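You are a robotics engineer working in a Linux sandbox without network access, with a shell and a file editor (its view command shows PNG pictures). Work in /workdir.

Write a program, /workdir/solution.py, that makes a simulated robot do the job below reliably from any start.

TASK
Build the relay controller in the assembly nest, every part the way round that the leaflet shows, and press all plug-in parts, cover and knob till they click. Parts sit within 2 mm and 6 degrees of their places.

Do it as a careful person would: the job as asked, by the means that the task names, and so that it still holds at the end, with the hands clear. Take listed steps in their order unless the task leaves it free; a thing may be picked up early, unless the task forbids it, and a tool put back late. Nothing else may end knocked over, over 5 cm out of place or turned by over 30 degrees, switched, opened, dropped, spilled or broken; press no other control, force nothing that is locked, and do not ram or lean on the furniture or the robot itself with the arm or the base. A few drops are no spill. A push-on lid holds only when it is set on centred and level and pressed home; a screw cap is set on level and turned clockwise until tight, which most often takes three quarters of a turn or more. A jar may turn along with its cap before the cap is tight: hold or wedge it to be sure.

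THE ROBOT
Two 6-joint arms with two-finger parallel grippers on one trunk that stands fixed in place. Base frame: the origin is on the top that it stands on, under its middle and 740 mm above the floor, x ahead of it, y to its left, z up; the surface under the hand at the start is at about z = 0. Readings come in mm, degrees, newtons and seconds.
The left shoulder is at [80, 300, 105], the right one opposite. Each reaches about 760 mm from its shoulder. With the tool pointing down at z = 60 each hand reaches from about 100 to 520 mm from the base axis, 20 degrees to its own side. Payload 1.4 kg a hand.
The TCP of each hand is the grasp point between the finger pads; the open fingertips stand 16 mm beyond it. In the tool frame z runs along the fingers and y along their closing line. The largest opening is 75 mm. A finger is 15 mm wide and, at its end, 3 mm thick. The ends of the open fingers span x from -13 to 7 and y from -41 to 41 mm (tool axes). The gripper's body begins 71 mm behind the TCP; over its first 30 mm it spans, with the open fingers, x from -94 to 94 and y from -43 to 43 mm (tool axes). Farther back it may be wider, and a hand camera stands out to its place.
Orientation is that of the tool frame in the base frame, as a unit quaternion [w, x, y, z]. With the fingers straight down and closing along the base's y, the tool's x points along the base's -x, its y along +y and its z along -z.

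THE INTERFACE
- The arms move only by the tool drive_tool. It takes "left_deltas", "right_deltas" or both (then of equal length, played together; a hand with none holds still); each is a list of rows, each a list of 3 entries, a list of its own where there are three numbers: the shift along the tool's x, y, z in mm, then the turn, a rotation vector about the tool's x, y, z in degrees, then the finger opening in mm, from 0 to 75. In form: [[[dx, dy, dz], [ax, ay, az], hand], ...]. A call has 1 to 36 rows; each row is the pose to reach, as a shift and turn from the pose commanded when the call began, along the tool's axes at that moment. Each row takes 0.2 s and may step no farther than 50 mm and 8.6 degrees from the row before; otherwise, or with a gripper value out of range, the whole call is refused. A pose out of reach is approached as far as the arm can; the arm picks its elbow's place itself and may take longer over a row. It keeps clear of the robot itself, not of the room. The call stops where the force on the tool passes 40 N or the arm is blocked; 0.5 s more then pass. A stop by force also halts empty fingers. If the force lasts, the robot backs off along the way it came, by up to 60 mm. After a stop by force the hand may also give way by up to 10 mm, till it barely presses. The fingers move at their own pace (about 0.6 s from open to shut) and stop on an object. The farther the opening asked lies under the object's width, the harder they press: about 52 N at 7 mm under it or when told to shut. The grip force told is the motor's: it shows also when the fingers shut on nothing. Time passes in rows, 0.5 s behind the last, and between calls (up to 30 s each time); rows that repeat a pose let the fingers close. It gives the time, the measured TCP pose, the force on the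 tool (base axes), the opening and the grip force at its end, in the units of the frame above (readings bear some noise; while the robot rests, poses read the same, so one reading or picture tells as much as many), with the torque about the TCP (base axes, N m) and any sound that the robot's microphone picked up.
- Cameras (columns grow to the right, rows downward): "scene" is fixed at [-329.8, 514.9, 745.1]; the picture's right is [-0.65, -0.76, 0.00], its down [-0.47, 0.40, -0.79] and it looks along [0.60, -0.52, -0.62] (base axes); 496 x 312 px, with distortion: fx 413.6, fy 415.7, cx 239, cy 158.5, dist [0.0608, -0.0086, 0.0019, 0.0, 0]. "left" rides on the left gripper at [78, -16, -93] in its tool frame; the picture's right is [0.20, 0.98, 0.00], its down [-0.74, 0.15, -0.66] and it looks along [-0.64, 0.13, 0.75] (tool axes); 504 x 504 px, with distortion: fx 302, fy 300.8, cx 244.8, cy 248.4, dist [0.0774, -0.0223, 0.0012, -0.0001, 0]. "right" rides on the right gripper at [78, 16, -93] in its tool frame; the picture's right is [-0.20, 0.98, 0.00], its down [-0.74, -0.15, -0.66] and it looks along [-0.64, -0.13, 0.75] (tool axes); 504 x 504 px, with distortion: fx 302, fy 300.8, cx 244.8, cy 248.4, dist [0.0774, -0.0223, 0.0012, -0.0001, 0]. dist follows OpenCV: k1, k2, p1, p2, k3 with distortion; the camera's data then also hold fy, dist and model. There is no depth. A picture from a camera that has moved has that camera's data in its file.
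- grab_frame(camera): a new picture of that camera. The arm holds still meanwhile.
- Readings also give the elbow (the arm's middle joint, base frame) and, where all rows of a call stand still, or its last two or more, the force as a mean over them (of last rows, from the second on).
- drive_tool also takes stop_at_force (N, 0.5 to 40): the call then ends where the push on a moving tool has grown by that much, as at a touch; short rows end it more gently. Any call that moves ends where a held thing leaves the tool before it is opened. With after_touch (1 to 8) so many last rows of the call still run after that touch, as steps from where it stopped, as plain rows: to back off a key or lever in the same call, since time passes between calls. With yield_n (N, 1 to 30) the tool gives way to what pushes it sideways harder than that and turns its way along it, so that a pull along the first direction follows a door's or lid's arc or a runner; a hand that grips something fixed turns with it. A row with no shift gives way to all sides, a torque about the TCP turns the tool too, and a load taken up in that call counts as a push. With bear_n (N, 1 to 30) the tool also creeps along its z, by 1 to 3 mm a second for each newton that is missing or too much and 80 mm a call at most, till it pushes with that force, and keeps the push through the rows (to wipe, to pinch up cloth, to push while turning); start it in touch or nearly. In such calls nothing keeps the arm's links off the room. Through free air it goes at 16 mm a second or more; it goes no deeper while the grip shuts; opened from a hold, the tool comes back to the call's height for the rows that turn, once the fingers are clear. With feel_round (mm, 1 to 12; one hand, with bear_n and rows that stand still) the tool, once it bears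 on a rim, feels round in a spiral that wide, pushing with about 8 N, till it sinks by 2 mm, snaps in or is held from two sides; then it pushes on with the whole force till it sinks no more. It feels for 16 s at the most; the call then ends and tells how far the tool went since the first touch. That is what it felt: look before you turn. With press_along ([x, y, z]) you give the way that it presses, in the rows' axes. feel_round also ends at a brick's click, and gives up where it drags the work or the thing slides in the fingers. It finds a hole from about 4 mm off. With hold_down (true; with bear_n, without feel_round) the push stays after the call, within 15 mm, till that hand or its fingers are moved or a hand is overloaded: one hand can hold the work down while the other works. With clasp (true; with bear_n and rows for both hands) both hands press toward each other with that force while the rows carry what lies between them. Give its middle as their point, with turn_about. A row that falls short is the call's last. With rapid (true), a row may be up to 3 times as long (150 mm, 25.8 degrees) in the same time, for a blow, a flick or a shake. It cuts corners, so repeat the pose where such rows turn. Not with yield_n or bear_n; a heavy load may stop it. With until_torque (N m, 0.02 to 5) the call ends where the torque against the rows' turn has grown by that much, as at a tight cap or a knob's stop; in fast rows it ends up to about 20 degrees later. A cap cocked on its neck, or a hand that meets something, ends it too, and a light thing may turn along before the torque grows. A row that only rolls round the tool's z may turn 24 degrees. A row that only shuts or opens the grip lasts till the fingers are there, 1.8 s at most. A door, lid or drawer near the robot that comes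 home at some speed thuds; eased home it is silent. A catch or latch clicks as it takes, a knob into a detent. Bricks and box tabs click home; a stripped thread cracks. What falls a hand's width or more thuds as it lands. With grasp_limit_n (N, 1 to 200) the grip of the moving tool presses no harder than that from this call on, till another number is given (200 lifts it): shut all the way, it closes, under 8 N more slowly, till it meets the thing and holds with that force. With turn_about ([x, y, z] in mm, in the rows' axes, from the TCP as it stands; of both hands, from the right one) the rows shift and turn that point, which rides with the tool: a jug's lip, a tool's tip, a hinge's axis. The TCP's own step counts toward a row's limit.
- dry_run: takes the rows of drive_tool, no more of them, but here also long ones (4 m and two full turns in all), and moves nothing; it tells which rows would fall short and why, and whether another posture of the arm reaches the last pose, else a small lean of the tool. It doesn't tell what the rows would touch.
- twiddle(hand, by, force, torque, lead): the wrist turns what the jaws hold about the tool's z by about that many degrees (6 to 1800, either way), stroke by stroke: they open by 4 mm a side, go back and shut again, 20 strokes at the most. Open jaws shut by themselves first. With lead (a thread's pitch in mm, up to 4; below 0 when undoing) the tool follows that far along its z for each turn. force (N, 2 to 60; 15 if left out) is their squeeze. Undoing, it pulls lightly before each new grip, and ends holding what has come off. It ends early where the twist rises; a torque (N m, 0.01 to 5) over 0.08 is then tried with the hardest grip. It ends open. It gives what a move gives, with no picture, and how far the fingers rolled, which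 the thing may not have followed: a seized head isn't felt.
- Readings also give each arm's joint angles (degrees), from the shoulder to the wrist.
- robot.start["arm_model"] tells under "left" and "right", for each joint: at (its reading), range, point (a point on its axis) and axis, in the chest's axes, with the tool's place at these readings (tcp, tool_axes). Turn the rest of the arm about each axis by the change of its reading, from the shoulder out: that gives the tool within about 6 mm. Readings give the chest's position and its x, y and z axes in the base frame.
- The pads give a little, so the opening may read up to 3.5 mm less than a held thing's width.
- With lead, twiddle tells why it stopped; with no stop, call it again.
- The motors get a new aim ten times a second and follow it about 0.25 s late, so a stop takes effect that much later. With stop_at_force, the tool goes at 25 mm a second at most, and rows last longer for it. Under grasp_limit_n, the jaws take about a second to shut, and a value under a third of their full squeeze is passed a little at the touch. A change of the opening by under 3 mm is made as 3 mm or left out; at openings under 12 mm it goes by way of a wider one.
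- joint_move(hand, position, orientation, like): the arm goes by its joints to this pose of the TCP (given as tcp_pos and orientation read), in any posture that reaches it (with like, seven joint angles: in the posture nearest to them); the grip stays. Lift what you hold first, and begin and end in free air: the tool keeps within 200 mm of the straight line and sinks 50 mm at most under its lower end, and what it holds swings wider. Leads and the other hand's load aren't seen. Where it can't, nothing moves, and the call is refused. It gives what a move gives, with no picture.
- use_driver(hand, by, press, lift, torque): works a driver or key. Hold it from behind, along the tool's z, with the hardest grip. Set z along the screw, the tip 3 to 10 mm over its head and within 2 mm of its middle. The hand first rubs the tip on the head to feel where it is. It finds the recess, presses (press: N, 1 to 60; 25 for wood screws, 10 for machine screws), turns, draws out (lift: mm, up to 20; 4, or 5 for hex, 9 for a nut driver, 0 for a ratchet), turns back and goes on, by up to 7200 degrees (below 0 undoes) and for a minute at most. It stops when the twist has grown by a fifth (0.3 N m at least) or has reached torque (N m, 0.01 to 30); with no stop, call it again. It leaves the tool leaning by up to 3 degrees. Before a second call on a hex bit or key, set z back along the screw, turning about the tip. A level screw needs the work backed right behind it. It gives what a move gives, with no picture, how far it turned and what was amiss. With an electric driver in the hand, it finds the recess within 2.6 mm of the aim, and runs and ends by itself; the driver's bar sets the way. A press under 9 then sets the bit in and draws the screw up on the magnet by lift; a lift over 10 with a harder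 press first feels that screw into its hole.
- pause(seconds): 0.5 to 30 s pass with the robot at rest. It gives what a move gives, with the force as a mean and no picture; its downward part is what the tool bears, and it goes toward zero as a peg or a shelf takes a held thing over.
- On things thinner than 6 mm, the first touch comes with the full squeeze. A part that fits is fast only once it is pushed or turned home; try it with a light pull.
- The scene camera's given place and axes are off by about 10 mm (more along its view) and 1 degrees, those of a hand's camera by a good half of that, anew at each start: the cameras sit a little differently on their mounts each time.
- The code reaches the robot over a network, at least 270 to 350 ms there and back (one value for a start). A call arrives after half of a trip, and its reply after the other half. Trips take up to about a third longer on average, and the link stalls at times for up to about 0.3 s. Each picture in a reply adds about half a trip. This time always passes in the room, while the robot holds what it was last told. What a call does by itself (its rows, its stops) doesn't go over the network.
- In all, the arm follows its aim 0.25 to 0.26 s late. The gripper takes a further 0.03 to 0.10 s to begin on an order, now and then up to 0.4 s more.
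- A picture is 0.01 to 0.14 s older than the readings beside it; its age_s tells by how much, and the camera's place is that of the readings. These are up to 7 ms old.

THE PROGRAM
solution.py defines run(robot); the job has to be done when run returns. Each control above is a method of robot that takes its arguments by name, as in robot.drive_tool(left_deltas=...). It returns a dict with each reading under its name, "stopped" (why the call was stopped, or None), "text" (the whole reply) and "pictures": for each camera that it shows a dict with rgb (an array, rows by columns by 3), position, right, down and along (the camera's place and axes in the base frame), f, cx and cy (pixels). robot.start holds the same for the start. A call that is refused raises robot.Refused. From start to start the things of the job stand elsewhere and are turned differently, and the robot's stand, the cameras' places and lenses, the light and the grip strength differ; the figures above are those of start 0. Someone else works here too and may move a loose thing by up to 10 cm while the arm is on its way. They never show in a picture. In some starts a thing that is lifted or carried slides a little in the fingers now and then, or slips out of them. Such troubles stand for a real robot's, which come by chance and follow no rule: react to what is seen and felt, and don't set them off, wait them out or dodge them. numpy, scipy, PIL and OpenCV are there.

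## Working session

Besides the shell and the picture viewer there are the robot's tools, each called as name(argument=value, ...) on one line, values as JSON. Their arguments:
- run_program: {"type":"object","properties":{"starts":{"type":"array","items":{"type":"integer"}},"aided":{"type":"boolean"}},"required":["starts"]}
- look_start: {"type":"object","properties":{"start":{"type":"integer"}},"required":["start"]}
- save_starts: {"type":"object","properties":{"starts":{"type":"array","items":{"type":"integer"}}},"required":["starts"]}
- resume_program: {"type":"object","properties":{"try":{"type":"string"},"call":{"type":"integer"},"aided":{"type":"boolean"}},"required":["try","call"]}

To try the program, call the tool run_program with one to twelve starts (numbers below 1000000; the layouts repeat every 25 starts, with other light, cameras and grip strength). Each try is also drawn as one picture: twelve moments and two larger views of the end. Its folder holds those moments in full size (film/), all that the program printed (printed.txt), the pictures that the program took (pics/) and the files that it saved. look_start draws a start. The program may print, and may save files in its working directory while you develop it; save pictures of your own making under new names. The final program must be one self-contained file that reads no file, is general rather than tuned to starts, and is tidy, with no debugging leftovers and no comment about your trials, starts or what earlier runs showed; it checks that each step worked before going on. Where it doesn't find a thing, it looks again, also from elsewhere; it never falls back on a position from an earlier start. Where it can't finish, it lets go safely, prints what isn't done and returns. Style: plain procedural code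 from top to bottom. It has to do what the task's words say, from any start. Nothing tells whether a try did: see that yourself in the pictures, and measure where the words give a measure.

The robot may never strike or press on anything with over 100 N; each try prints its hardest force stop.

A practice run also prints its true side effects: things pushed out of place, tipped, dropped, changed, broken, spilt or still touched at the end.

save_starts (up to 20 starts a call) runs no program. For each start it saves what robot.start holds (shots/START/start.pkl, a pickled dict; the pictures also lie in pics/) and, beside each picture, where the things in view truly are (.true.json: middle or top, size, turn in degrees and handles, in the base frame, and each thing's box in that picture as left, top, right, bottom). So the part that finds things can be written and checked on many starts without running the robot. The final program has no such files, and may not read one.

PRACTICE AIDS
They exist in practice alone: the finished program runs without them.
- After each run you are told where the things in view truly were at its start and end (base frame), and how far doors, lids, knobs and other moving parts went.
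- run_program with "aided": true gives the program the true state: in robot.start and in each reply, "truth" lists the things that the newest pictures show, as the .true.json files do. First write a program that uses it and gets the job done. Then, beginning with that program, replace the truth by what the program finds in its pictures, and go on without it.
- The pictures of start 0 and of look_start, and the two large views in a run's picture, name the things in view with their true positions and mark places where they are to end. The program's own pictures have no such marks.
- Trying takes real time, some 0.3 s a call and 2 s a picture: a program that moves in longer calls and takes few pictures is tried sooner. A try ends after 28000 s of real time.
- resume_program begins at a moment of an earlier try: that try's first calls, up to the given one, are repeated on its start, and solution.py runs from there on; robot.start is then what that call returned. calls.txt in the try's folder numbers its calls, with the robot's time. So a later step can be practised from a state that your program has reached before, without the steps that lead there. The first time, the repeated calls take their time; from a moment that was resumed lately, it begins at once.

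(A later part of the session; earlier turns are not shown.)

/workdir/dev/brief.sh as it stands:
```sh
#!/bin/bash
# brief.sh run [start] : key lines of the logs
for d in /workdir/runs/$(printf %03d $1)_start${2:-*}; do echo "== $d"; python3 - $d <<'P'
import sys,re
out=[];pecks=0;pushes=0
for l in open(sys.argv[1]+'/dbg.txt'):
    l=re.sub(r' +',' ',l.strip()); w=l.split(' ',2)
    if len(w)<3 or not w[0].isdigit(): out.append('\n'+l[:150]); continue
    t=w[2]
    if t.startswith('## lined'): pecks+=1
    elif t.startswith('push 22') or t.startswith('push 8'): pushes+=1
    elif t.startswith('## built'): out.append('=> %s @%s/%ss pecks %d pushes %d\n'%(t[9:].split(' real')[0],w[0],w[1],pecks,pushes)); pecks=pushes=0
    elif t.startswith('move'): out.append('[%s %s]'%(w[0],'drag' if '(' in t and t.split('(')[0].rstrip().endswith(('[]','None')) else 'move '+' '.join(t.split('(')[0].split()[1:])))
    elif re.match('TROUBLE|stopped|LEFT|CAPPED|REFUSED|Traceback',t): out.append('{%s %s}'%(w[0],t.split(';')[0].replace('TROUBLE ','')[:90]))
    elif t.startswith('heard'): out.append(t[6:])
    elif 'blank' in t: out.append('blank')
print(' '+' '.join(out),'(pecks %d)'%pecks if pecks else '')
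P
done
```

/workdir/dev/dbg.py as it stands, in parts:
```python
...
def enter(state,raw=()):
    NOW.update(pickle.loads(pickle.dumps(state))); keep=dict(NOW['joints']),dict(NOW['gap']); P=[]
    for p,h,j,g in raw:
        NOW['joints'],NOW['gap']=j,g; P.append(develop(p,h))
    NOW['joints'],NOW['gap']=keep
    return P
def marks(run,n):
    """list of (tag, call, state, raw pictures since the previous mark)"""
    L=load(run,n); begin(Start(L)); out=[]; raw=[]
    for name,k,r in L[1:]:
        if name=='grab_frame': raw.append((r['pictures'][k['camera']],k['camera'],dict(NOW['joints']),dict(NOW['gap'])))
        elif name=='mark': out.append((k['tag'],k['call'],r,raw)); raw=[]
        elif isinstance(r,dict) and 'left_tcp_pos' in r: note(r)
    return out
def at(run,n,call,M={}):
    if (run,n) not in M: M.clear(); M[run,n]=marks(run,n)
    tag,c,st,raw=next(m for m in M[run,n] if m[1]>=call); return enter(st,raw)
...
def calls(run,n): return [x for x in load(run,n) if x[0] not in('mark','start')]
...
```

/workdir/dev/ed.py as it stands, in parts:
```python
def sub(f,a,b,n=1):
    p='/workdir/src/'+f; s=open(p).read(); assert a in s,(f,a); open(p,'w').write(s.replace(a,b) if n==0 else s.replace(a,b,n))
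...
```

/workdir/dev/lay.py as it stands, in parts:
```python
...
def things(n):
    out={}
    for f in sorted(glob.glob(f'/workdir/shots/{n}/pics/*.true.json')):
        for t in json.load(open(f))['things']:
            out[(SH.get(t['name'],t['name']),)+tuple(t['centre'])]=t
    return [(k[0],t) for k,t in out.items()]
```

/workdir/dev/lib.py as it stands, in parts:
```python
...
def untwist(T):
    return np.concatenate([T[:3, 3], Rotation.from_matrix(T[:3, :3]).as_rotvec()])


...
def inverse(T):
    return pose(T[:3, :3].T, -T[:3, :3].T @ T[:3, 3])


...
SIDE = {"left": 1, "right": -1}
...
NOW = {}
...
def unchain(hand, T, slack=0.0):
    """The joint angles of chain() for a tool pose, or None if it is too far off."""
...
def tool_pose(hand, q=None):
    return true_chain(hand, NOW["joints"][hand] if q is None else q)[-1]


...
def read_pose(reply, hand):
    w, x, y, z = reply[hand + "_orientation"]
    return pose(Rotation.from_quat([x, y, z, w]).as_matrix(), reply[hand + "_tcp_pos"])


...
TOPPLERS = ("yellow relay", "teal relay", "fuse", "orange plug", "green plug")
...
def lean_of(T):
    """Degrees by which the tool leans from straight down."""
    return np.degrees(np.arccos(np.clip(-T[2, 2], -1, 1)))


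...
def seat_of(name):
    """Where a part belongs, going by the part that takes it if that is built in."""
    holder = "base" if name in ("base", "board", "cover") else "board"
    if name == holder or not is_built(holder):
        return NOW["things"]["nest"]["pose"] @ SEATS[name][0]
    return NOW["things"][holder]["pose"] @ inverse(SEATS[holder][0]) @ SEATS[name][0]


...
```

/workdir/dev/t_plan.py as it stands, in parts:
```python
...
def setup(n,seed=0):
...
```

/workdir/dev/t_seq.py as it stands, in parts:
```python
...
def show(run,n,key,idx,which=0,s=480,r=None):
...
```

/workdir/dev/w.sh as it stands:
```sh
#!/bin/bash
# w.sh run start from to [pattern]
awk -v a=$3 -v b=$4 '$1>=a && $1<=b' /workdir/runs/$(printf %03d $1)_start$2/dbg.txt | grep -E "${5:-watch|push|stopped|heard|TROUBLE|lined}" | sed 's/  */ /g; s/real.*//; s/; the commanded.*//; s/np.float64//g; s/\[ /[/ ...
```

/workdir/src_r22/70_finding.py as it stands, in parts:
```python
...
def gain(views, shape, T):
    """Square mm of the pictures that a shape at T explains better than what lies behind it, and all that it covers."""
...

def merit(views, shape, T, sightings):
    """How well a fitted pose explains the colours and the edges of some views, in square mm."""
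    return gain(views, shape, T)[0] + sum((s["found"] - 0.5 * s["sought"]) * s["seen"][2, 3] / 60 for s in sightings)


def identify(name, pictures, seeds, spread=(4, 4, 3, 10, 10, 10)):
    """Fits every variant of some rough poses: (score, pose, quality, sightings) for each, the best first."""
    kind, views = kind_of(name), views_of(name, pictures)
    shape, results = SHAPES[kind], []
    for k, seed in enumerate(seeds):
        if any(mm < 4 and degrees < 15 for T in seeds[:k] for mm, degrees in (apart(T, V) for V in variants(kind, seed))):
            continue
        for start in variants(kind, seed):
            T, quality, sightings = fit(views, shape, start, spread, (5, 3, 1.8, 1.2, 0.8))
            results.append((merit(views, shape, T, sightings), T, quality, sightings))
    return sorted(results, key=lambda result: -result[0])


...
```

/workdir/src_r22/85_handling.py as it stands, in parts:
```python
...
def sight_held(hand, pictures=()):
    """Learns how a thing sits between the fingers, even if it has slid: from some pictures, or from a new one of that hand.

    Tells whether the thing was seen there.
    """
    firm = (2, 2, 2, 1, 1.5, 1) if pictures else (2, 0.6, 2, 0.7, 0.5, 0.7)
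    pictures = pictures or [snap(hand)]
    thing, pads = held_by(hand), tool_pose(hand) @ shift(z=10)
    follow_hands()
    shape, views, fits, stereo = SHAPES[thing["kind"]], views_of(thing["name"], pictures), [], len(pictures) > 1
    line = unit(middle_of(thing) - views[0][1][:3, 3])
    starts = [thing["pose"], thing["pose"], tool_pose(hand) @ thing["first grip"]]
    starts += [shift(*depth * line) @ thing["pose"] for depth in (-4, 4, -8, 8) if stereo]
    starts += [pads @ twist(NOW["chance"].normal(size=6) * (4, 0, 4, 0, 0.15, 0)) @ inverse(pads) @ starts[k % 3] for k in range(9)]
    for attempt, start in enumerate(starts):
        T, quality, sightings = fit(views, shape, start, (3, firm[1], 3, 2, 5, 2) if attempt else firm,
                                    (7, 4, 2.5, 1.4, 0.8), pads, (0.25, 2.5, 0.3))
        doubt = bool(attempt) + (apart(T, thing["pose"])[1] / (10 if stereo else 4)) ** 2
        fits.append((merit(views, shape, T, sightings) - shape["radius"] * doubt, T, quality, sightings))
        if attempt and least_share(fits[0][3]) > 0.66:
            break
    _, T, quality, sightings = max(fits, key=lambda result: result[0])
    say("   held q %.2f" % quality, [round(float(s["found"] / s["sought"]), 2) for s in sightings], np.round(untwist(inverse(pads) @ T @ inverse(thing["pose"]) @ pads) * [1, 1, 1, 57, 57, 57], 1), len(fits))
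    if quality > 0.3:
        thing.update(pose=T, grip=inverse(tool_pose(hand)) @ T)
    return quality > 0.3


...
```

View /workdir/v/a.png

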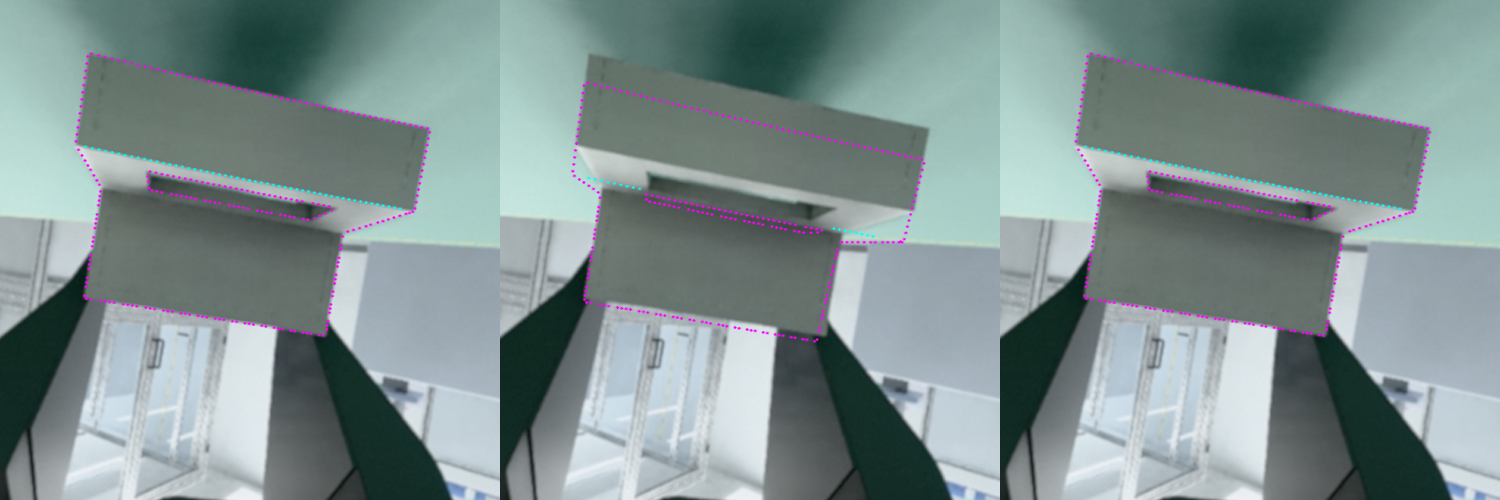

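```bash
cd /workdir/dev && python - <<'E'
from ed import *
sub('70_finding.py','''def merit(views, shape, T, sightings):
    """How well a fitted pose explains the colours and the edges of some views, in square mm."""
    return gain(views, shape, T)[0] + sum((s["found"] - 0.5 * s["sought"]) * s["seen"][2, 3] / 60 for s in sightings)
''','''def edge_merit(sightings):
    """How well a fitted pose explains the edges of some views, on the scale of gain()."""
    return sum((s["found"] - 0.5 * s["sought"]) * s["seen"][2, 3] / 60 for s in sightings)
''')
sub('70_finding.py','results.append((merit(views, shape, T, sightings), T','results.append((gain(views, shape, T)[0] + edge_merit(sightings), T')
sub('85_handling.py','''        fits.append((merit(views, shape, T, sightings) - shape["radius"] * doubt, T, quality, sightings))
''','''        colours = gain(views, shape, T)[0] if thing["kind"] in TOPPLERS else 0
        fits.append((colours + edge_merit(sightings) - min(shape["radius"], 30) * doubt, T, quality, sightings))
''')
E
cat ed.py | head -20; cat t_seq.py t_sum.py; cd .. && ./build.sh exp/full.py; grep -n "merit" src/*.py | cut -c1-120
```

```text
def sub(f,a,b,n=1):
    p='/workdir/src/'+f; s=open(p).read(); assert a in s,(f,a); open(p,'w').write(s.replace(a,b) if n==0 else s.replace(a,b,n))
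def between(f,a,b,new):
    p='/workdir/src/'+f; s=open(p).read(); i=s.index(a); j=s.index(b,i) if b else len(s); open(p,'w').write(s[:i]+new+s[j:])
from dbg import *
import sys,lib,os
def seqs(run,n):
    M=marks(run,n)
    for i,(tag,c,st,raw) in enumerate(M):
        if tag.startswith('held'):
            raws=[];j=i+1
            while j<len(M):
                raws+=[(r,k==0 and j>i+1) for k,r in enumerate(M[j][3])]
                if not M[j][0].startswith('lined'): break
                j+=1
            yield tag[5:],c,st,raws
def play(name,st,raws,most=99):
    enter(st); hand=next(iter(NOW['held'])); out=[]; NOW['registered']={}; NOW['held'][hand].setdefault('first grip',NOW['held'][hand]['grip'])
    if 'registered' not in st:
        for t in NOW['things'].values():
            if t['built']: t['pose']=NOW['things']['nest']['pose']@SEATS[t['name']][0]
    for (a,peck),(b,_) in list(zip(raws[::2],raws[1::2]))[:most]:
        if a[1]!=hand or b[1]==hand: break
        P=[]
        for p,h,j,g in (a,b):
            NOW['joints'],NOW['gap']=dict(j),dict(g); P.append(develop(p,h))
        it=iter(P); lib.snap=lambda h:next(it); log=[]; lib.say=lambda *a:log.append(a); t=time.process_time()
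        try: lib.watch(hand,name)
        except Trouble as e: print('  ',e); continue
        reg=[a for a in log if 'reg' in a[0]]
        print('  *' if peck else '   ',log[-1][1],'S' if len(reg)>1 else ' ',*(reg[-1][1:] if os.environ.get('A') else []),'%.1fs'%(time.process_time()-t))
    print('     stack',*[np.round((inverse(NOW['things']['nest']['pose']@SEATS[k][0])@NOW['things'][k]['pose'])[:3,3],1) for k in ('base','board') if is_built(k)])
if __name__=='__main__':
  for n in sys.argv[2:]:
    for name,c,st,raws in seqs(int(sys.argv[1]),int(n)):
        if os.environ.get('K','') in name: print(n,c,name); play(name,st,raws,int(os.environ.get('N',99)))
def show(run,n,key,idx,which=0,s=480,r=None):
    name,c,st,raws=[q for q in seqs(run,n) if key in q[0]][which]; ims=[]
    keep=lib.register; cnt=[0]; w=lib.watch
    def watch2(hand,nm):
        P=[]; sn=lib.snap
        def snap2(h): P.append(sn(h)); return P[-1]
        lib.snap=snap2
        try: return w(hand,nm)
        finally:
            if cnt[0] in idx:
                for p in P:
                    b=[0,0,504,504]
                    if r:
                        u=project(p,moved(inverse(camera_pose(p)),seat_of(nm)[:3,3]+(0,0,15))); k=int(r*302/np.linalg.norm(camera_pose(p)[:3,3]-seat_of(nm)[:3,3])); b=np.clip([u[0]-k,u[1]-k,u[0]+k,u[1]+k],0,504).astype(int)
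                    sc=held()+asm(); ims.append(overlay(p,sc+[(finger_shape(g),tool_pose(h,q)) for h,(q,g) in p['hands'].items()],box=b,s=s,gamma=.8,ks=range(len(sc))))
            cnt[0]+=1
    lib.watch=watch2; play(name,st,raws,max(idx)+1); lib.watch=w; return ims
from t_seq import *
import io,contextlib,re,gc
for spec in sys.argv[1:]:
    run,n=map(int,spec.split(':'))
    for name,c,st,raws in seqs(run,n):
        if os.environ.get('K','') not in name or name in LAID_IN and not os.environ.get('K'): continue
        b=io.StringIO()
        with contextlib.redirect_stdout(b): play(name,st,raws)
        L=b.getvalue().splitlines(); star=[l for l in L if l.startswith('  *')]
        f=lambda l: re.sub(' +',' ',re.findall(r'\[.*?\]',l)[0]) if '[' in l else l
        print(n,c,name[:12],'first',f(L[0]),'lastpeck',f(star[-1]) if star else '', 'S%d/%d'%(sum(' S ' in l for l in L),len(L)-1),flush=True)
    gc.collect()
src/70_finding.py:95:def edge_merit(sightings):
src/70_finding.py:109:            results.append((gain(views, shape, T)[0] + edge_merit(sightings), T, quality, sighting
src/85_handling.py:37:        fits.append((colours + edge_merit(sightings) - min(shape["radius"], 30) * doubt, T, qualit
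```

```bash
cd /workdir/dev && ./brief.sh 22 303; ./brief.sh 22 317 | head -8; ./w.sh 22 317 270 345 "watch|push|stopped|heard|TROUBLE|aim|settled|carry|held q"
```

```text
== /workdir/runs/022_start303
 [26 move second yellow relay] [48 move fuse] [65 move green plug] {87 the base isn't where it was} {208 the base doesn't go in} [210 move base] => base @256/467s pecks 11 pushes 4
 => board @300/543s pecks 1 pushes 1
 snap => yellow relay @389/695s pecks 3 pushes 3
 [393 move teal relay] {532 the teal relay doesn't go in} [534 move teal relay] {686 the teal relay doesn't go in} [688 move teal relay] snap => teal relay @734/1212s pecks 22 pushes 12
 snap => second yellow relay @790/1311s pecks 2 pushes 2
 snap => fuse @844/1417s pecks 1 pushes 1
 snap => display @876/1485s pecks 1 pushes 1
 [881 drag] [891 drag] [901 drag] [911 move cover] snap => cover @961/1686s pecks 1 pushes 1
 [966 move knob] snap => knob @1011/1790s pecks 1 pushes 1
 [1016 move orange plug] {1016 CAPPED} 
== /workdir/runs/022_start317
 [26 move yellow relay] [43 move knob] => base @95/176s pecks 1 pushes 1
 [100 move board] => board @149/282s pecks 1 pushes 1
 snap => yellow relay @198/373s pecks 1 pushes 1
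 [203 move teal relay] snap => teal relay @266/513s pecks 1 pushes 1
 {415 the second yellow relay doesn't go in} [417 move second yellow relay] [428 move second yellow relay] snap => second yellow relay @485/844s pecks 11 pushes 4
 snap => fuse @534/936s pecks 1 pushes 1
 snap => display @567/1008s pecks 1 pushes 1
 271 528 carry second yellow relay ('left', 33) 47
 274 536 settled 0 [-0.03 -0.34 0.16]
 279 541 held q 0.82 [0.82] [-0. -1.3 1. 0. 0. -0.3] 2
 279 541 carry second yellow relay ('left', 0) 47
 281 546 held q 0.84 [0.84] [0.4 2.1 -0. -0.3 0. 0. ] 2
 286 555 settled 2 [-0.25 -0.23 -1.1 ]
 292 562 held q 0.78 [0.78] [0.8 -1. -2.3 0.5 -0.2 -0.3] 2
 292 562 carry second yellow relay ('right', 0) None
 297 577 watch [2.5 -4.7 16.7 -1.3 0.5 -0.5]
 298 580 settled 0 [0.17 1.75 0.52]
 300 580 watch [1.7 -1.9 15.9 -0.2 -0.1 0.5]
 304 586 settled 3 [-0.57 0.19 1.09]
 304 586 aim [0. 0.]
 307 588 watch [-4.4 -0.7 5.6 -0.3 3.2 0.3]
 310 590 watch [-4.2 -0.6 5.5 -0.5 3.7 0.6]
 313 595 settled 2 [0.09 -0.02 1.15]
 313 595 aim [0. 0.]
 316 597 watch [-2.7 -0.7 5.6 -0.1 -1.7 0. ]
 319 600 watch [-1.9 -0.4 11.1 0. -2.6 -0.1]
 326 609 settled 6 [0.86 0.64 0.28]
 326 609 aim [0. 0.]
 329 611 watch [-1.5 -0.3 5.9 0. 1. -0.5]
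 330 615 push 22 [-1.4, -2.8, 27.0]
 334 617 watch [-3.5 -0.6 5.5 -0.6 3.2 -0.1]
 337 620 watch [-2.7 -0.4 9. -0.2 1.9 -0.4]
 339 624 settled 1 [-0.22 -0.8 0.14]
 339 624 aim [0. 0.]
 342 625 watch [-4.5 -0.6 5.6 -0.2 3.3 0.1]
 345 628 watch [-2.5 -0.5 7.3 -0.4 0.8 0.3]
```

```bash
cd /workdir/dev && python - <<'E'
from dbg import *
L=calls(22,317)
at(22,317,304)
hand='right'; th=NOW['held'][hand]; name=th['name']; seat=seat_of(name)
print('tool in seat',np.round(inverse(seat)@tool_pose(hand),2),'lean',lean_of(tool_pose(hand)))
print('joints',np.degrees(NOW['joints'][hand]),'seat',seat[:3,3],seat[:3,0])
prev=None
for i in range(298,346):
    n,k,r=L[i-1]
    if n=='grab_frame': continue
    q=unchain(hand,read_pose(r,hand),1)
    P=inverse(seat)@tool_pose(hand,q)@th['grip']
    rows=k.get(hand+'_deltas')
    print(i,n[:5],len(rows) if rows else '',np.round(untwist(P)*[1,1,1,57,57,57],1),np.degrees(q).round(2),r[hand+'_contact_force'])
E
```

```text
tool in seat [[ 0.81 -0.   -0.58  7.39]
 [ 0.   -1.    0.01  1.99]
 [-0.58 -0.01 -0.81 41.76]
 [ 0.    0.    0.    1.  ]] lean 35.606985567654014
joints [54.77 51.13 50.46 45.65 95.45  8.12] seat [401.85 175.48  16.01] [-0.71 -0.71 -0.  ]
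298 drive 1 [ 1.7 -1.9 15.9 -0.2 -0.1  0.5] [54.89 50.78 49.24 47.28 95.13  8.38] [-5.6, -6.7, 0.2]
301 drive 1 [ 0.5 -2.3  8.9 -0.1  0.2 -0.1] [55.04 50.74 51.03 45.32 95.6   8.87] [-4.0, -5.7, -1.2]
302 drive 1 [ 1.1  0.2  8.9 -0.1 -0.4 -0.1] [54.76 51.21 49.94 46.44 95.42  8.71] [-1.5, -2.7, -1.9]
303 drive 1 [ 0.5 -1.6  9.   0.1 -0.1 -0. ] [55.05 51.17 50.11 46.08 95.8   8.72] [-0.1, -1.0, -1.8]
304 drive 1 [-0.3  0.5  7.9  0.2 -0.   0.4] [54.77 51.13 50.46 45.65 95.45  8.12] [1.0, 1.4, -0.2]
305 drive 4 [-3.7 -0.5  5.4 -0.1  1.1 -0. ] [54.83 50.58 52.52 43.03 95.61  8.58] [1.0, 3.1, 1.4]
308 drive 1 [-3.6 -0.7  5.8 -0.2  1.1  0.1] [54.81 50.48 52.63 42.98 95.48  8.49] [-1.2, -1.2, -2.6]
311 drive 1 [ 0.9 -2.  11.9  0.2 -2.2 -0.3] [55.01 55.15 41.22 53.11 95.66  9.07] [-4.4, -6.6, -1.3]
312 drive 1 [ 1.   1.5  7.9  0.2 -2.8 -0.4] [54.6  56.04 40.23 53.84 95.37  8.86] [-6.4, -8.3, -1.9]
313 drive 1 [ 0.7 -0.2  8.2  0.2 -2.7 -0.4] [54.79 56.11 40.05 53.86 95.53  9.  ] [-1.2, -1.6, -1.1]
314 drive 4 [-2.9 -2.8  6.3 -0.  -1.6 -0.5] [55.01 55.38 42.3  51.25 95.67  9.26] [4.7, 5.9, 3.3]
317 drive 2 [-2.  -2.8 11.9 -0.1 -1.9 -0.3] [54.96 55.97 39.77 53.46 95.44  9.17] [3.7, 4.7, 1.4]
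320 drive 1 [-1.4 -2.3  8.3 -0.3  0.7 -0.4] [55.02 50.55 51.74 44.28 95.76  9.22] [3.6, 5.1, 0.5]
321 drive 1 [ 0.7 -2.6  7.5 -0.   0.4 -0. ] [55.12 50.3  52.23 44.35 95.75  8.85] [2.5, 3.0, 0.1]
322 drive 1 [ 1.4 -1.4  7.6 -0.1  0.3 -0.1] [54.98 50.12 52.51 44.33 95.65  8.85] [-2.3, -3.3, -0.6]
323 drive 1 [ 1.3 -2.2  7.8 -0.1  0.3 -0. ] [55.07 50.23 52.24 44.49 95.67  8.83] [-1.3, -1.5, -1.5]
324 drive 1 [-1.3 -2.3 13.3 -0.3  1.  -0.4] [55.03 50.14 51.47 44.68 95.78  9.16] [-0.4, -0.6, -1.3]
325 drive 1 [-0.  -1.1  7.5 -0.   0.7  0. ] [54.95 50.04 52.82 43.72 95.67  8.64] [-4.2, -5.0, -1.4]
326 drive 1 [ 1.  -2.6  9.5 -0.1  0.5 -0.4] [55.15 50.09 52.19 44.51 95.93  9.2 ] [-2.6, -5.3, -2.6]
327 drive 4 [-2.1 -2.2  5.8 -0.2  1.1 -0.2] [55.04 50.16 53.17 42.84 95.77  8.9 ] [1.3, 2.1, 2.0]
330 drive 7 [ 0.5 -1.9 -3.2  0.2  0.9  0.1] [55.18 49.58 56.2  40.56 96.02  8.59] [-1.4, -2.8, 27.0]
331 drive 3 [-3.4 -3.   4.3 -0.2  1.8 -0. ] [55.1  49.61 54.82 41.04 95.79  8.83] [-4.7, -7.5, 1.3]
332 joint  [-4.  -1.6  6.  -0.3  1.9 -0.1] [54.94 49.48 54.76 41.06 95.69  8.8 ] [3.8, 5.8, 1.7]
335 drive 1 [-2.8 -2.5  7.7 -0.1  1.4 -0.1] [55.09 49.88 53.41 42.51 95.87  8.86] [-5.9, -7.7, -3.1]
338 drive 1 [ 1.8 -0.8  8.4  0.3 -0.6  0.2] [54.96 51.5  49.41 46.96 95.63  8.39] [-3.2, -6.1, -1.7]
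339 drive 1 [-0.8 -2.5  7.6 -0.  -0.5  0.1] [55.02 52.36 48.04 47.37 95.54  8.73] [-3.8, -5.5, -1.3]
340 drive 4 [-3.9 -2.6  5.5  0.   0.7  0.2] [55.05 51.47 50.7  44.41 95.66  8.48] [0.7, 1.7, 1.4]
343 drive 2 [-3.  -2.1  8.4  0.   0.4  0.2] [55.   51.61 49.65 45.59 95.62  8.5 ] [5.0, 5.3, 0.3]
```

```bash
cd /workdir/dev && cat > t_pecks.py <<'E'
from dbg import *
import sys,gc
for spec in sys.argv[1:]:
    run,n=map(int,spec.split(':'))
    M=marks(run,n)
    for i,(tag,c,st,raw) in enumerate(M):
        if tag.startswith('held') and i+1<len(M) and M[i+1][0].startswith('lined'):
            j=i+1
            while j<len(M) and M[j][0].startswith('lined'): j+=1
            enter(M[i+1][2]); hand=next(iter(NOW['held'])); name=tag[5:]; s=seat_of(name)[:3,3]
            print('%d %4d %-8s %s d %3.0f lean %2.0f elbow %3.0f pecks %2d %s'%(n,c,name[:8],hand[0],np.hypot(s[0]-80,s[1]-300*SIDE[hand]),lean_of(tool_pose(hand)),np.degrees(NOW['joints'][hand][2]),j-i-1,M[j][0][:5] if j<len(M) else ''),flush=True)
    del M; gc.collect()
E
ls ../runs | grep -E "^02[012]" | tr '\n' ' '; python t_pecks.py 22:303 22:305 22:309 22:312 22:315 22:317 $(ls ../runs | grep ^021 | sed 's/021_start/21:/') | sort -k6 -n | awk '{print $1,$3,$(NF-8),$(NF-6),$(NF-4),$(NF-2),$(NF-1),$NF}' | head -0; python t_pecks.py 22:303 22:305 22:309 22:312 22:315 22:317 > /tmp/p.txt; sort -t d -k1,1 /tmp/p.txt | sed 's/.* \([0-9]*\) \(.\{8\}\) \([lr]\) d /\2 \3 /' | sort -k1.12,1.14 -t '|' | column -c 200
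```

```text
020_start101 020_start102 020_start111 020_start115 020_start120 020_start122 021_start200 021_start202 021_start203 021_start209 021_start215 021_start222 022_start303 022_start305 022_start309 022_start312 022_start315 022_start317 bash: column: command not found
```

```bash
cd /workdir/dev && cat lay.py | head -30; cat t_plan.py; python - <<'E'
from lay import *
import numpy as np
for n in range(25):
    t=things(n)
    k=[x for x in t if 'nest' in x][0]
    print(n,t[k] if not isinstance(t[k],dict) else {a:t[k][a] for a in list(t[k])[:4]})
E
```

```text
import json,glob,numpy as np
SH={'dark grey housing base':'base','blue main board':'board','yellow plug-in relay':'yellow','teal plug-in relay':'teal','red fuse carrier':'fuse','green terminal plug':'green','orange terminal plug':'orange','small display board':'display','pale grey housing cover':'cover','black knob':'knob','foam kit tray':'tray','controller leaflet':'leaflet','finished goods bin':'bin'}
def things(n):
    out={}
    for f in sorted(glob.glob(f'/workdir/shots/{n}/pics/*.true.json')):
        for t in json.load(open(f))['things']:
            out[(SH.get(t['name'],t['name']),)+tuple(t['centre'])]=t
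    return [(k[0],t) for k,t in out.items()]
from dbg import *
import lay; lay.SH['rework bin']='bin'
from lay import things
import pickle
KIND={'yellow':'yellow relay','teal':'teal relay','green':'green plug','orange':'orange plug'}
def setup(n,seed=0):
    class R: start=pickle.load(open(f'/workdir/shots/{n}/start.pkl','rb'))
    begin(R); ch=np.random.default_rng(seed)
    for h in SIDE: NOW['joints'][h]=NOW['command'][h]=PARKINGS[0]; NOW['gap'][h]=0
    for k,t in things(n):
        kind=KIND.get(k,k); name=kind if kind not in NOW['things'] else 'second '+kind
        x,y,z=t['centre']; yaw=t['yaw']
        if kind in TOPPLERS:
            rest=RESTS[kind][ch.integers(2)]; T=shift(x,y,max(t['foot_top_z'][0],z-7.5))@yawed(yaw)@shift(*-moved(rest,SHAPES[kind]['corners'].mean(0))[:2])@rest
        else: T=shift(x,y,t['foot_top_z'][0])@yawed(yaw)@shift(4.35*(kind=='base'))
        record(name,T)
    tray=NOW['things']['tray']['pose']
    if 'leaflet' in NOW['things']:
        l=NOW['things']['leaflet']['pose']
        if l[:3,0]@tray[:3,0]<0: tray=tray@yawed(180)
    elif tray[0,1]<0: tray=tray@yawed(180)
    record('nest',tray@shift(-270))
    if 'leaflet' not in NOW['things']: record('leaflet',tray@shift(-250,300))
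def aside(name,log):
    th=NOW['things'][name]; ways=ways_to_take(th,th['pose'])[:12]
    mv=ways and plan_move(th,ways,seat_of(name),SEATS[name][1][0])
    if mv: log.append('move' +('z' if mv[0]['cost']>=80 else '')); record(name,mv[1]); return True
    d=plan_drag(th)
    if d: log.append('drag%d'%lean_of(d[1])); record(name,shift(*.85*d[2])@th['pose']); return True
    log.append('STUCK')
def post(name,way):
    hand=way['hand']; th=NOW['things'][name]; th.update(grip=inverse(way['tool']),width=way['width']); NOW['held'][hand]=th
    NOW['joints'][hand]=joints_for(hand,raised(seat_of(name),SEATS[name][1][0])@way['tool']); NOW['gap'][hand]=way['width']; follow_hands(); got=[]
    def trav(h,q,o=None):
        if not any(route(h,q,m) is not None for m in (22,14,8)): raise NoWay()
        got.append((h,q))
    lib.travel=trav
    try:
        post_watch(hand,name); h,q=got[0]; eye=(inverse(seat_of(name))@tool_pose(h,q)@camera_seat(h))[:3,3]; own=(way['tool']@camera_seat(hand))[:3,3]
        r=(np.linalg.norm(eye),np.degrees(np.arccos(unit(eye)@unit(own))),np.degrees(np.arcsin(unit(eye)[2])),abs(unit(eye)[0]),1)
    except IndexError: r=(0,0,0,0,0)
    NOW['held'].clear(); NOW['joints'][hand]=PARKINGS[0]; NOW['gap'][hand]=0; return r
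if __name__=='__main__':
  for n in map(int,sys.argv[1:]):
    setup(n); nest=NOW['things']['nest']['pose']; out=[]; zone=table_of([(KEEP_FREE,nest)]); t00=time.time(); V=[]; C=[]
    for name in PARTS[1:]:
        log=[]
        while name in NOW['things'] and len(log)<4 and leeway([(SHAPES[kind_of(name)]['bulk'],NOW['things'][name]['pose'])],zone)<0 and aside(name,log): pass
        if log and log!=['move']: out.append('clear %s:%s'%(name,','.join(log)))
    for name in PARTS:
        t0=time.time(); log=[]
        if name not in NOW['things']: out.append(name+'?'); record(name,shift(0,0,0)@free_places(dict(kind=kind_of(name)),RESTS[kind_of(name)][0])[0])
        p=middle_of(NOW['things'][name])
        for _ in range(6):
            th=NOW['things'][name]; plan=plan_carry(th,ways_to_take(th,th['pose']),seat_of(name),SEATS[name][1][0])
            if plan or not aside(name,log): break
        if log or time.time()-t0>8: out.append('%s(%d,%d):%s %.0fs'%(name,*p[:2],','.join(log),time.time()-t0))
        if plan: w=plan[2] or plan[0]; V.append(post(name,w)); C.append(round(seating_strain(th,w,seat_of(name),SEATS[name][1][0])))
        record(name,seat_of(name))['built']=True
    V=np.array(V); print(n,'%.0fs'%(time.time()-t00),'; '.join(out),'| view far %d angle %d elev %d x %.1f routes %d'%(V[:,0].max(),V[:,1].min(),V[:,2].max(),V[:,3].max(),V[:,4].min()),C,flush=True)Traceback (most recent call last):
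  File "<stdin>", line 5, in <module>
IndexError: list index out of range
```

```bash
cd /workdir/dev && python - <<'E'
import re
rows=[]
for l in open('/tmp/p.txt'):
    m=re.match(r'(\d+) +(\d+) (.{8}) (.) d +(\d+) lean +(\d+) elbow +(\d+) pecks +(\d+) ?(.*)',l)
    rows.append((int(m[5]),m[3][:4],int(m[6]),int(m[7]),int(m[8])))
print(' | '.join('%d %s L%d e%d p%d'%r for r in sorted(rows)))
E
python - <<'E'
from t_plan import *
out=[]
for n in range(25):
    setup(n); N=NOW['things']['nest']['pose']
    out.append('%d (%d,%d) %d'%(n,*N[:2,3],np.degrees(np.arctan2(N[1,0],N[0,0]))))
print('; '.join(out))
E
```

```text
218 gree L6 e121 p1 | 218 yell L1 e122 p1 | 220 teal L19 e119 p2 | 223 seco L9 e122 p1 | 227 fuse L7 e117 p1 | 227 yell L1 e121 p1 | 228 base L0 e123 p1 | 228 boar L0 e125 p1 | 228 gree L18 e117 p1 | 229 cove L10 e119 p1 | 229 teal L2 e119 p1 | 232 seco L0 e118 p1 | 236 fuse L9 e120 p1 | 237 base L0 e117 p1 | 237 boar L0 e117 p1 | 237 cove L27 e121 p1 | 237 knob L1 e111 p1 | 245 knob L8 e120 p1 | 247 disp L1 e113 p1 | 256 disp L9 e123 p1 | 268 oran L7 e101 p1 | 276 oran L27 e118 p1 | 283 gree L25 e130 p1 | 295 knob L2 e98 p1 | 303 yell L19 e111 p1 | 307 disp L0 e106 p1 | 308 yell L1 e99 p1 | 312 teal L3 e98 p5 | 317 teal L17 e107 p1 | 318 seco L1 e95 p2 | 319 boar L30 e108 p1 | 319 cove L0 e95 p1 | 320 base L0 e108 p1 | 320 base L1 e107 p10 | 322 fuse L1 e103 p1 | 323 disp L11 e101 p1 | 324 fuse L2 e93 p1 | 327 base L0 e103 p1 | 328 boar L10 e108 p1 | 328 seco L1 e92 p2 | 335 teal L18 e109 p10 | 336 base L2 e92 p1 | 336 boar L1 e93 p1 | 336 teal L8 e104 p2 | 338 fuse L2 e99 p1 | 343 fuse L2 e86 p2 | 343 yell L9 e78 p3 | 345 seco L17 e107 p1 | 348 base L1 e87 p1 | 348 boar L0 e80 p1 | 348 cove L0 e82 p1 | 349 knob L2 e78 p2 | 352 teal L17 e106 p1 | 357 disp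 L10 e89 p1 | 360 yell L1 e80 p1 | 414 seco L0 e54 p2 | 419 oran L10 e68 p1 | 574 seco L36 e50 p10 | 583 teal L36 e46 p10
0 (300,-70) -90; 1 (300,130) -90; 2 (374,162) -135; 3 (374,162) -135; 4 (374,162) -135; 5 (300,230) -90; 6 (300,-70) -90; 7 (374,162) -135; 8 (374,162) -135; 9 (403,-191) -45; 10 (374,162) -135; 11 (300,-70) -90; 12 (300,230) -90; 13 (300,-70) -90; 14 (374,162) -135; 15 (300,30) -90; 16 (374,162) -135; 17 (374,162) -135; 18 (361,107) -136; 19 (300,130) -90; 20 (300,30) -90; 21 (374,162) -135; 22 (300,-70) -90; 23 (164,-66) -85; 24 (374,162) -135
```

```bash
cd /workdir/dev && ./w.sh 22 303 556 735 "watch|push|stopped|heard|TROUBLE|aim|carry|held q" | cut -c1-110 | awk '{$2="";print}'
```

```text
565  held q 0.83 [0.83] [-0.2 -0.6 1.3 0.1 0. -0.1] 2
565  carry teal relay ('left', 0) None
570  watch [0.6 -1.6 17.6 -0.2 0.4 0.2]
573  watch [-0.9 -0.5 14.6 -0.1 -0.1 -0.1]
574  aim [0. 0.]
577  watch [-2.2 -0.3 5.5 0.1 1. 0.3]
580  watch [-2.1 -1.6 7.7 -0.4 1.6 0.3]
581  aim [0. 0.]
584  watch [-0.2 0.2 5.4 -0.6 1.9 -0.8]
585  push 22 [-0.6, -1.6, 25.1]
589  watch [-1. -0.7 6. -0.6 2.6 -1.1]
592  watch [-0.4 -1.9 7.4 -0.7 2.2 -1.1]
593  aim [0.35 0. ]
596  watch [0.6 0. 5.6 -0. 0. -0.1]
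597  push 22 [-1.3, -1.1, 24.1]
601  watch [-0.2 0.1 5.7 -0.4 1.6 -0.6]
604  watch [-1.9 -0.8 7.9 -0.6 5.2 -0.5]
605  aim [0. -0.35]
608  watch [0. -0.6 5.4 0.1 -1.3 -0.4]
609  push 22 [-1.7, -0.2, 23.6]
613  watch [0.6 -0.8 5.5 -0.3 -1.3 -0.6]
616  watch [-0.1 -1.9 8.4 -0.4 0.5 -0.8]
618  aim [0. 0.7]
621  watch [0.6 1.3 5.8 -0.2 -1.1 -0.1]
622  push 22 [-3.0, -1.2, 23.6]
626  watch [0.3 1.3 5.8 -0.2 -0.1 -0.4]
629  watch [0.2 0.5 9. -0.4 0.3 -0.5]
630  aim [-0.7 0. ]
633  watch [-0.3 0.4 5.8 0.4 -0.5 -0. ]
634  push 22 [-1.2, -1.1, 24.5]
638  watch [-0.4 0.3 5.9 0. 0.3 -0.6]
641  watch [0.2 -1.1 8.1 -0.3 -0.5 -0.4]
644  aim [0.35 -1.05]
647  watch [-1.4 -0.8 5.1 0.2 -0.1 0.4]
650  watch [-1.1 -1.3 8.1 0.1 -0.3 0.5]
651  aim [1.05 -0.7 ]
654  watch [-0.2 -0.7 5.4 0.1 0.1 0.2]
655  push 22 [-1.4, -1.1, 24.2]
659  watch [-0.2 -0.8 5.7 -0.1 1.3 -0.2]
662  watch [-1.1 -2. 8.4 -0.5 3. -0.4]
664  aim [1.4 -0.35]
667  watch [-0.3 1.3 5.7 0.1 1.8 0.1]
668  push 22 [-0.9, -2.7, 23.9]
672  watch [-0.2 0.7 5.9 -0.2 2.1 -0.8]
675  watch [0.4 -0.6 7.7 -0.3 1.4 -0.7]
676  aim [1.4 -0.7]
679  watch [1.1 0.6 5.9 0.2 -0.1 -0.3]
680  push 22 [-2.1, -2.3, 23.0]
684  watch [-1. 0.5 5.8 -0.3 4. -0.4]
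686  TROUBLE the teal relay doesn't go in
691  held q 0.84 [0.84] [-1.6 0.8 1.5 -0.9 -6.2 -0.9] 2
700  carry teal relay ('left', 14) None
708  held q 0.84 [0.84] [-0.7 0. -0. 0. 0.7 0.1] 2
708  carry teal relay ('left', 0) None
712  watch [-0.5 1.4 18.6 0.5 0.9 0.1]
715  watch [-0.8 0.1 15.5 0.1 -0.2 -0. ]
716  aim [0. 0.]
719  watch [-1.9 -0.2 5.3 -0.3 1.1 0. ]
722  watch [-2.4 -0.8 7.6 -0.4 1.3 -0. ]
724  aim [0. 0.]
727  watch [-1. -0.2 5.1 -0.2 0.7 -0.2]
728  heard snap
728  push 22 [-1.1, -0.7, 23.5]
732  watch [-1.9 0.1 0.5 0.2 2.3 -0.2]
```

```bash
cd /workdir/dev && K=base A=1 N=14 python t_seq.py 22 303 | cut -c1-150 | head -20
```

```text
303 101 base
    [-1.5 -2.7 13.4 -0.3 -0.4  0.6]   l.nest 376/422 l.base 144/173 r.nest 362/420 r.base 194/260 [-0.5 -1.1 -0.5] [-0.2 -0.2 -2. ] [0. 0. 0.] [0. 0. 
    [ 0.5 -0.9 16.1 -0.2 -0.2  0.1]   l.nest 367/413 l.base 148/174 r.nest 364/422 r.base 218/258 [-0.2 -0.1 -0.1] [ 0. -0.  0.] [0. 0. 0.] [0. 0. 0.]
  * [-2.3  0.7  1.7 -2.4  0.5 -0.5] S l.nest 461/521 l.base 128/169 r.nest 308/405 r.base 88/161 [ 0.5  0.1 -0.3] [-0.3 -0.4 -0.2] [0. 0. 0.] [0. 0. 0
    [-5.  -0.2 16.6 -0.1  1.5 -0.5] S l.nest 365/425 l.base 143/176 r.nest 322/419 r.base 136/233 [-0.6 -0.9  1.9] [-0.2  0.6 -0.3] [0. 0. 0.] [0. 0. 
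  * [-15.1  -1.   13.9   2.3   1.4   0.2]   l.nest 417/471 l.base 134/167 r.nest 344/428 r.base 131/235 [-0.5 -0.3  1.1] [-0.   0.2 -0.1] [0. 0. 0.] [
    [-14.8  -2.6  14.3   1.7   1.4   0.2] S l.nest 397/455 l.base 124/163 r.nest 346/430 r.base 127/229 [-0.   0.  -0.1] [0.  0.1 0.1] [0. 0. 0.] [0. 
  * [-26.3   0.1  14.2   2.3   0.2  -0.1] S l.nest 400/454 l.base 130/170 r.nest 359/435 r.base 113/231 [-0.1  0.   0. ] [ 0. -0.  0.] [0. 0. 0.] [0. 
    [-25.7   0.5   2.5  -0.9   1.9  -0.3] S l.nest 447/522 l.base 120/173 r.nest 354/429 r.base 142/215 [ 1.1  0.3 -0.8] [-0.5 -0.3 -0.1] [0. 0. 0.] [
    [-26.1   0.4   3.5  -0.7   2.2  -0.4]   l.nest 432/503 l.base 123/175 r.nest 355/428 r.base 133/218 [-0.4  0.4 -0.3] [-0.4 -0.1 -0.1] [0. 0. 0.] [
  * [-16.    0.2   2.8   0.9   1.8   0.1]   l.nest 394/457 l.base 123/173 r.nest 336/414 r.base 132/202 [-1.1 -0.7  0.6] [-0.2 -0.2 -0.2] [0. 0. 0.] [
    [-16.1  -0.2   3.7   0.3   1.9   0.1]   l.nest 392/449 l.base 125/171 r.nest 335/414 r.base 128/202 [ 0.7  0.5 -0.4] [-0.2 -0.2 -0.2] [0. 0. 0.] [
  * [-14.9   0.5   3.4   1.    1.6  -0.1]   l.nest 394/454 l.base 122/173 r.nest 338/416 r.base 140/208 [ 0.1 -0.   0.4] [-0.1 -0.2 -0.1] [0. 0. 0.] [
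    [-15.6  -0.2   4.8   0.4   1.8   0.1]   l.nest 382/430 l.base 121/170 r.nest 341/414 r.base 137/222 [ 0.3  0.3 -0.6] [-0.1 -0.1 -0.1] [0. 0. 0.] [
  * [-17.1  -0.6   4.5   2.    1.1  -0.1] S l.nest 384/438 l.base 122/170 r.nest 346/420 r.base 101/221 [ 0.  -0.3  0.1] [-0.1  0.3  0. ] [0. 0. 0.] [
     stack
303 233 base
    [-0.5 -2.3 17.6 -0.5 -0.4  0.4]   l.nest 377/424 l.base 143/181 r.nest 464/533 r.base 227/276 [-0.3 -0.8 -0.2] [-0.6  0.1 -0.2] [0. 0. 0.] [0. 0. 
    [ 0.3 -0.5 16.4 -0.3 -0.1 -0. ]   l.nest 377/424 l.base 146/183 r.nest 467/536 r.base 214/265 [-0.1 -0.1 -0.3] [-0.  0. -0.] [0. 0. 0.] [0. 0. 0.]
  * [ 0.3  0.   0.3  0.3 -0.  -0.3]   l.nest 440/498 l.base 126/160 r.nest 493/621 r.base 58/83 [0.6 0.3 0.4] [-0.1 -0.1 -0. ] [0. 0. 0.] [0. 0. 0.] [
```

```bash
cd /workdir/dev && ./w.sh 22 303 101 135 "watch|push|stopped|heard|TROUBLE|aim|held q|settled" | cut -c1-110 | awk '{$2="";print}'; python - <<'E' >/dev/null
from t_seq import *
ims=show(22,303,'base',[2,3,4],0,s=500,r=110)
ims=[cv2.resize(i,(500,500)) for i in ims]
cv2.imwrite('../v/a.png',np.vstack([np.hstack(ims[0::2]),np.hstack(ims[1::2])])[:,:,::-1])
E
```

```text
101  held q 0.84 [0.84] [-0.3 -1.1 0.2 -0.1 -0.2 0.3] 2
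106  watch [-1.5 -2.7 13.4 -0.3 -0.4 0.6]
107  settled 0 [0.61 0.02 1.54]
109  watch [0.5 -0.9 16.1 -0.2 -0.2 0.1]
112  settled 2 [0.38 -0.31 1.51]
112  aim [0. 0.]
115  held q 0.58 [0.73, 0.46] [-7.6 -0.3 -0.9 -0.6 0.5 -0.2] 16
115  watch [7.1 0.1 3.3 -1.4 1.6 -0.1]
118  held q 0.61 [0.67, 0.57] [-0.5 0.6 0.6 1.7 -0.1 0. ] 16
118  watch [6.4 0.9 8. -2.2 2.5 -0.6]
120  settled 1 [0.22 -0.18 -0.06]
120  aim [0. 0.]
123  held q 0.74 [0.79, 0.71] [-1.1 0.3 1.3 1. -0.1 0.1] 16
123  watch [-3.4 1.1 6.7 1. 1.3 0.4]
126  held q 0.53 [0.69, 0.41] [-9.5 -0.1 0.6 1.1 1.6 0.1] 16
126  watch [6.1 -0.5 5.6 -0.4 3.2 0.4]
127  settled 0 [-0.24 -0.25 -0.16]
127  aim [0. 0.]
130  held q 0.67 [0.71, 0.64] [5.3 0.5 0.9 1.5 -1. -0.3] 16
130  watch [-13.8 1.6 7.6 1.4 0.4 0.4]
131  push 8 [0.6, -0.6, 10.5]
135  held q 0.65 [0.72, 0.59] [-0.7 0.2 0.5 -0. 0.1 -0.1] 16
135  watch [-14.1 1.3 4.2 -0.7 2.2 -0.3]
```

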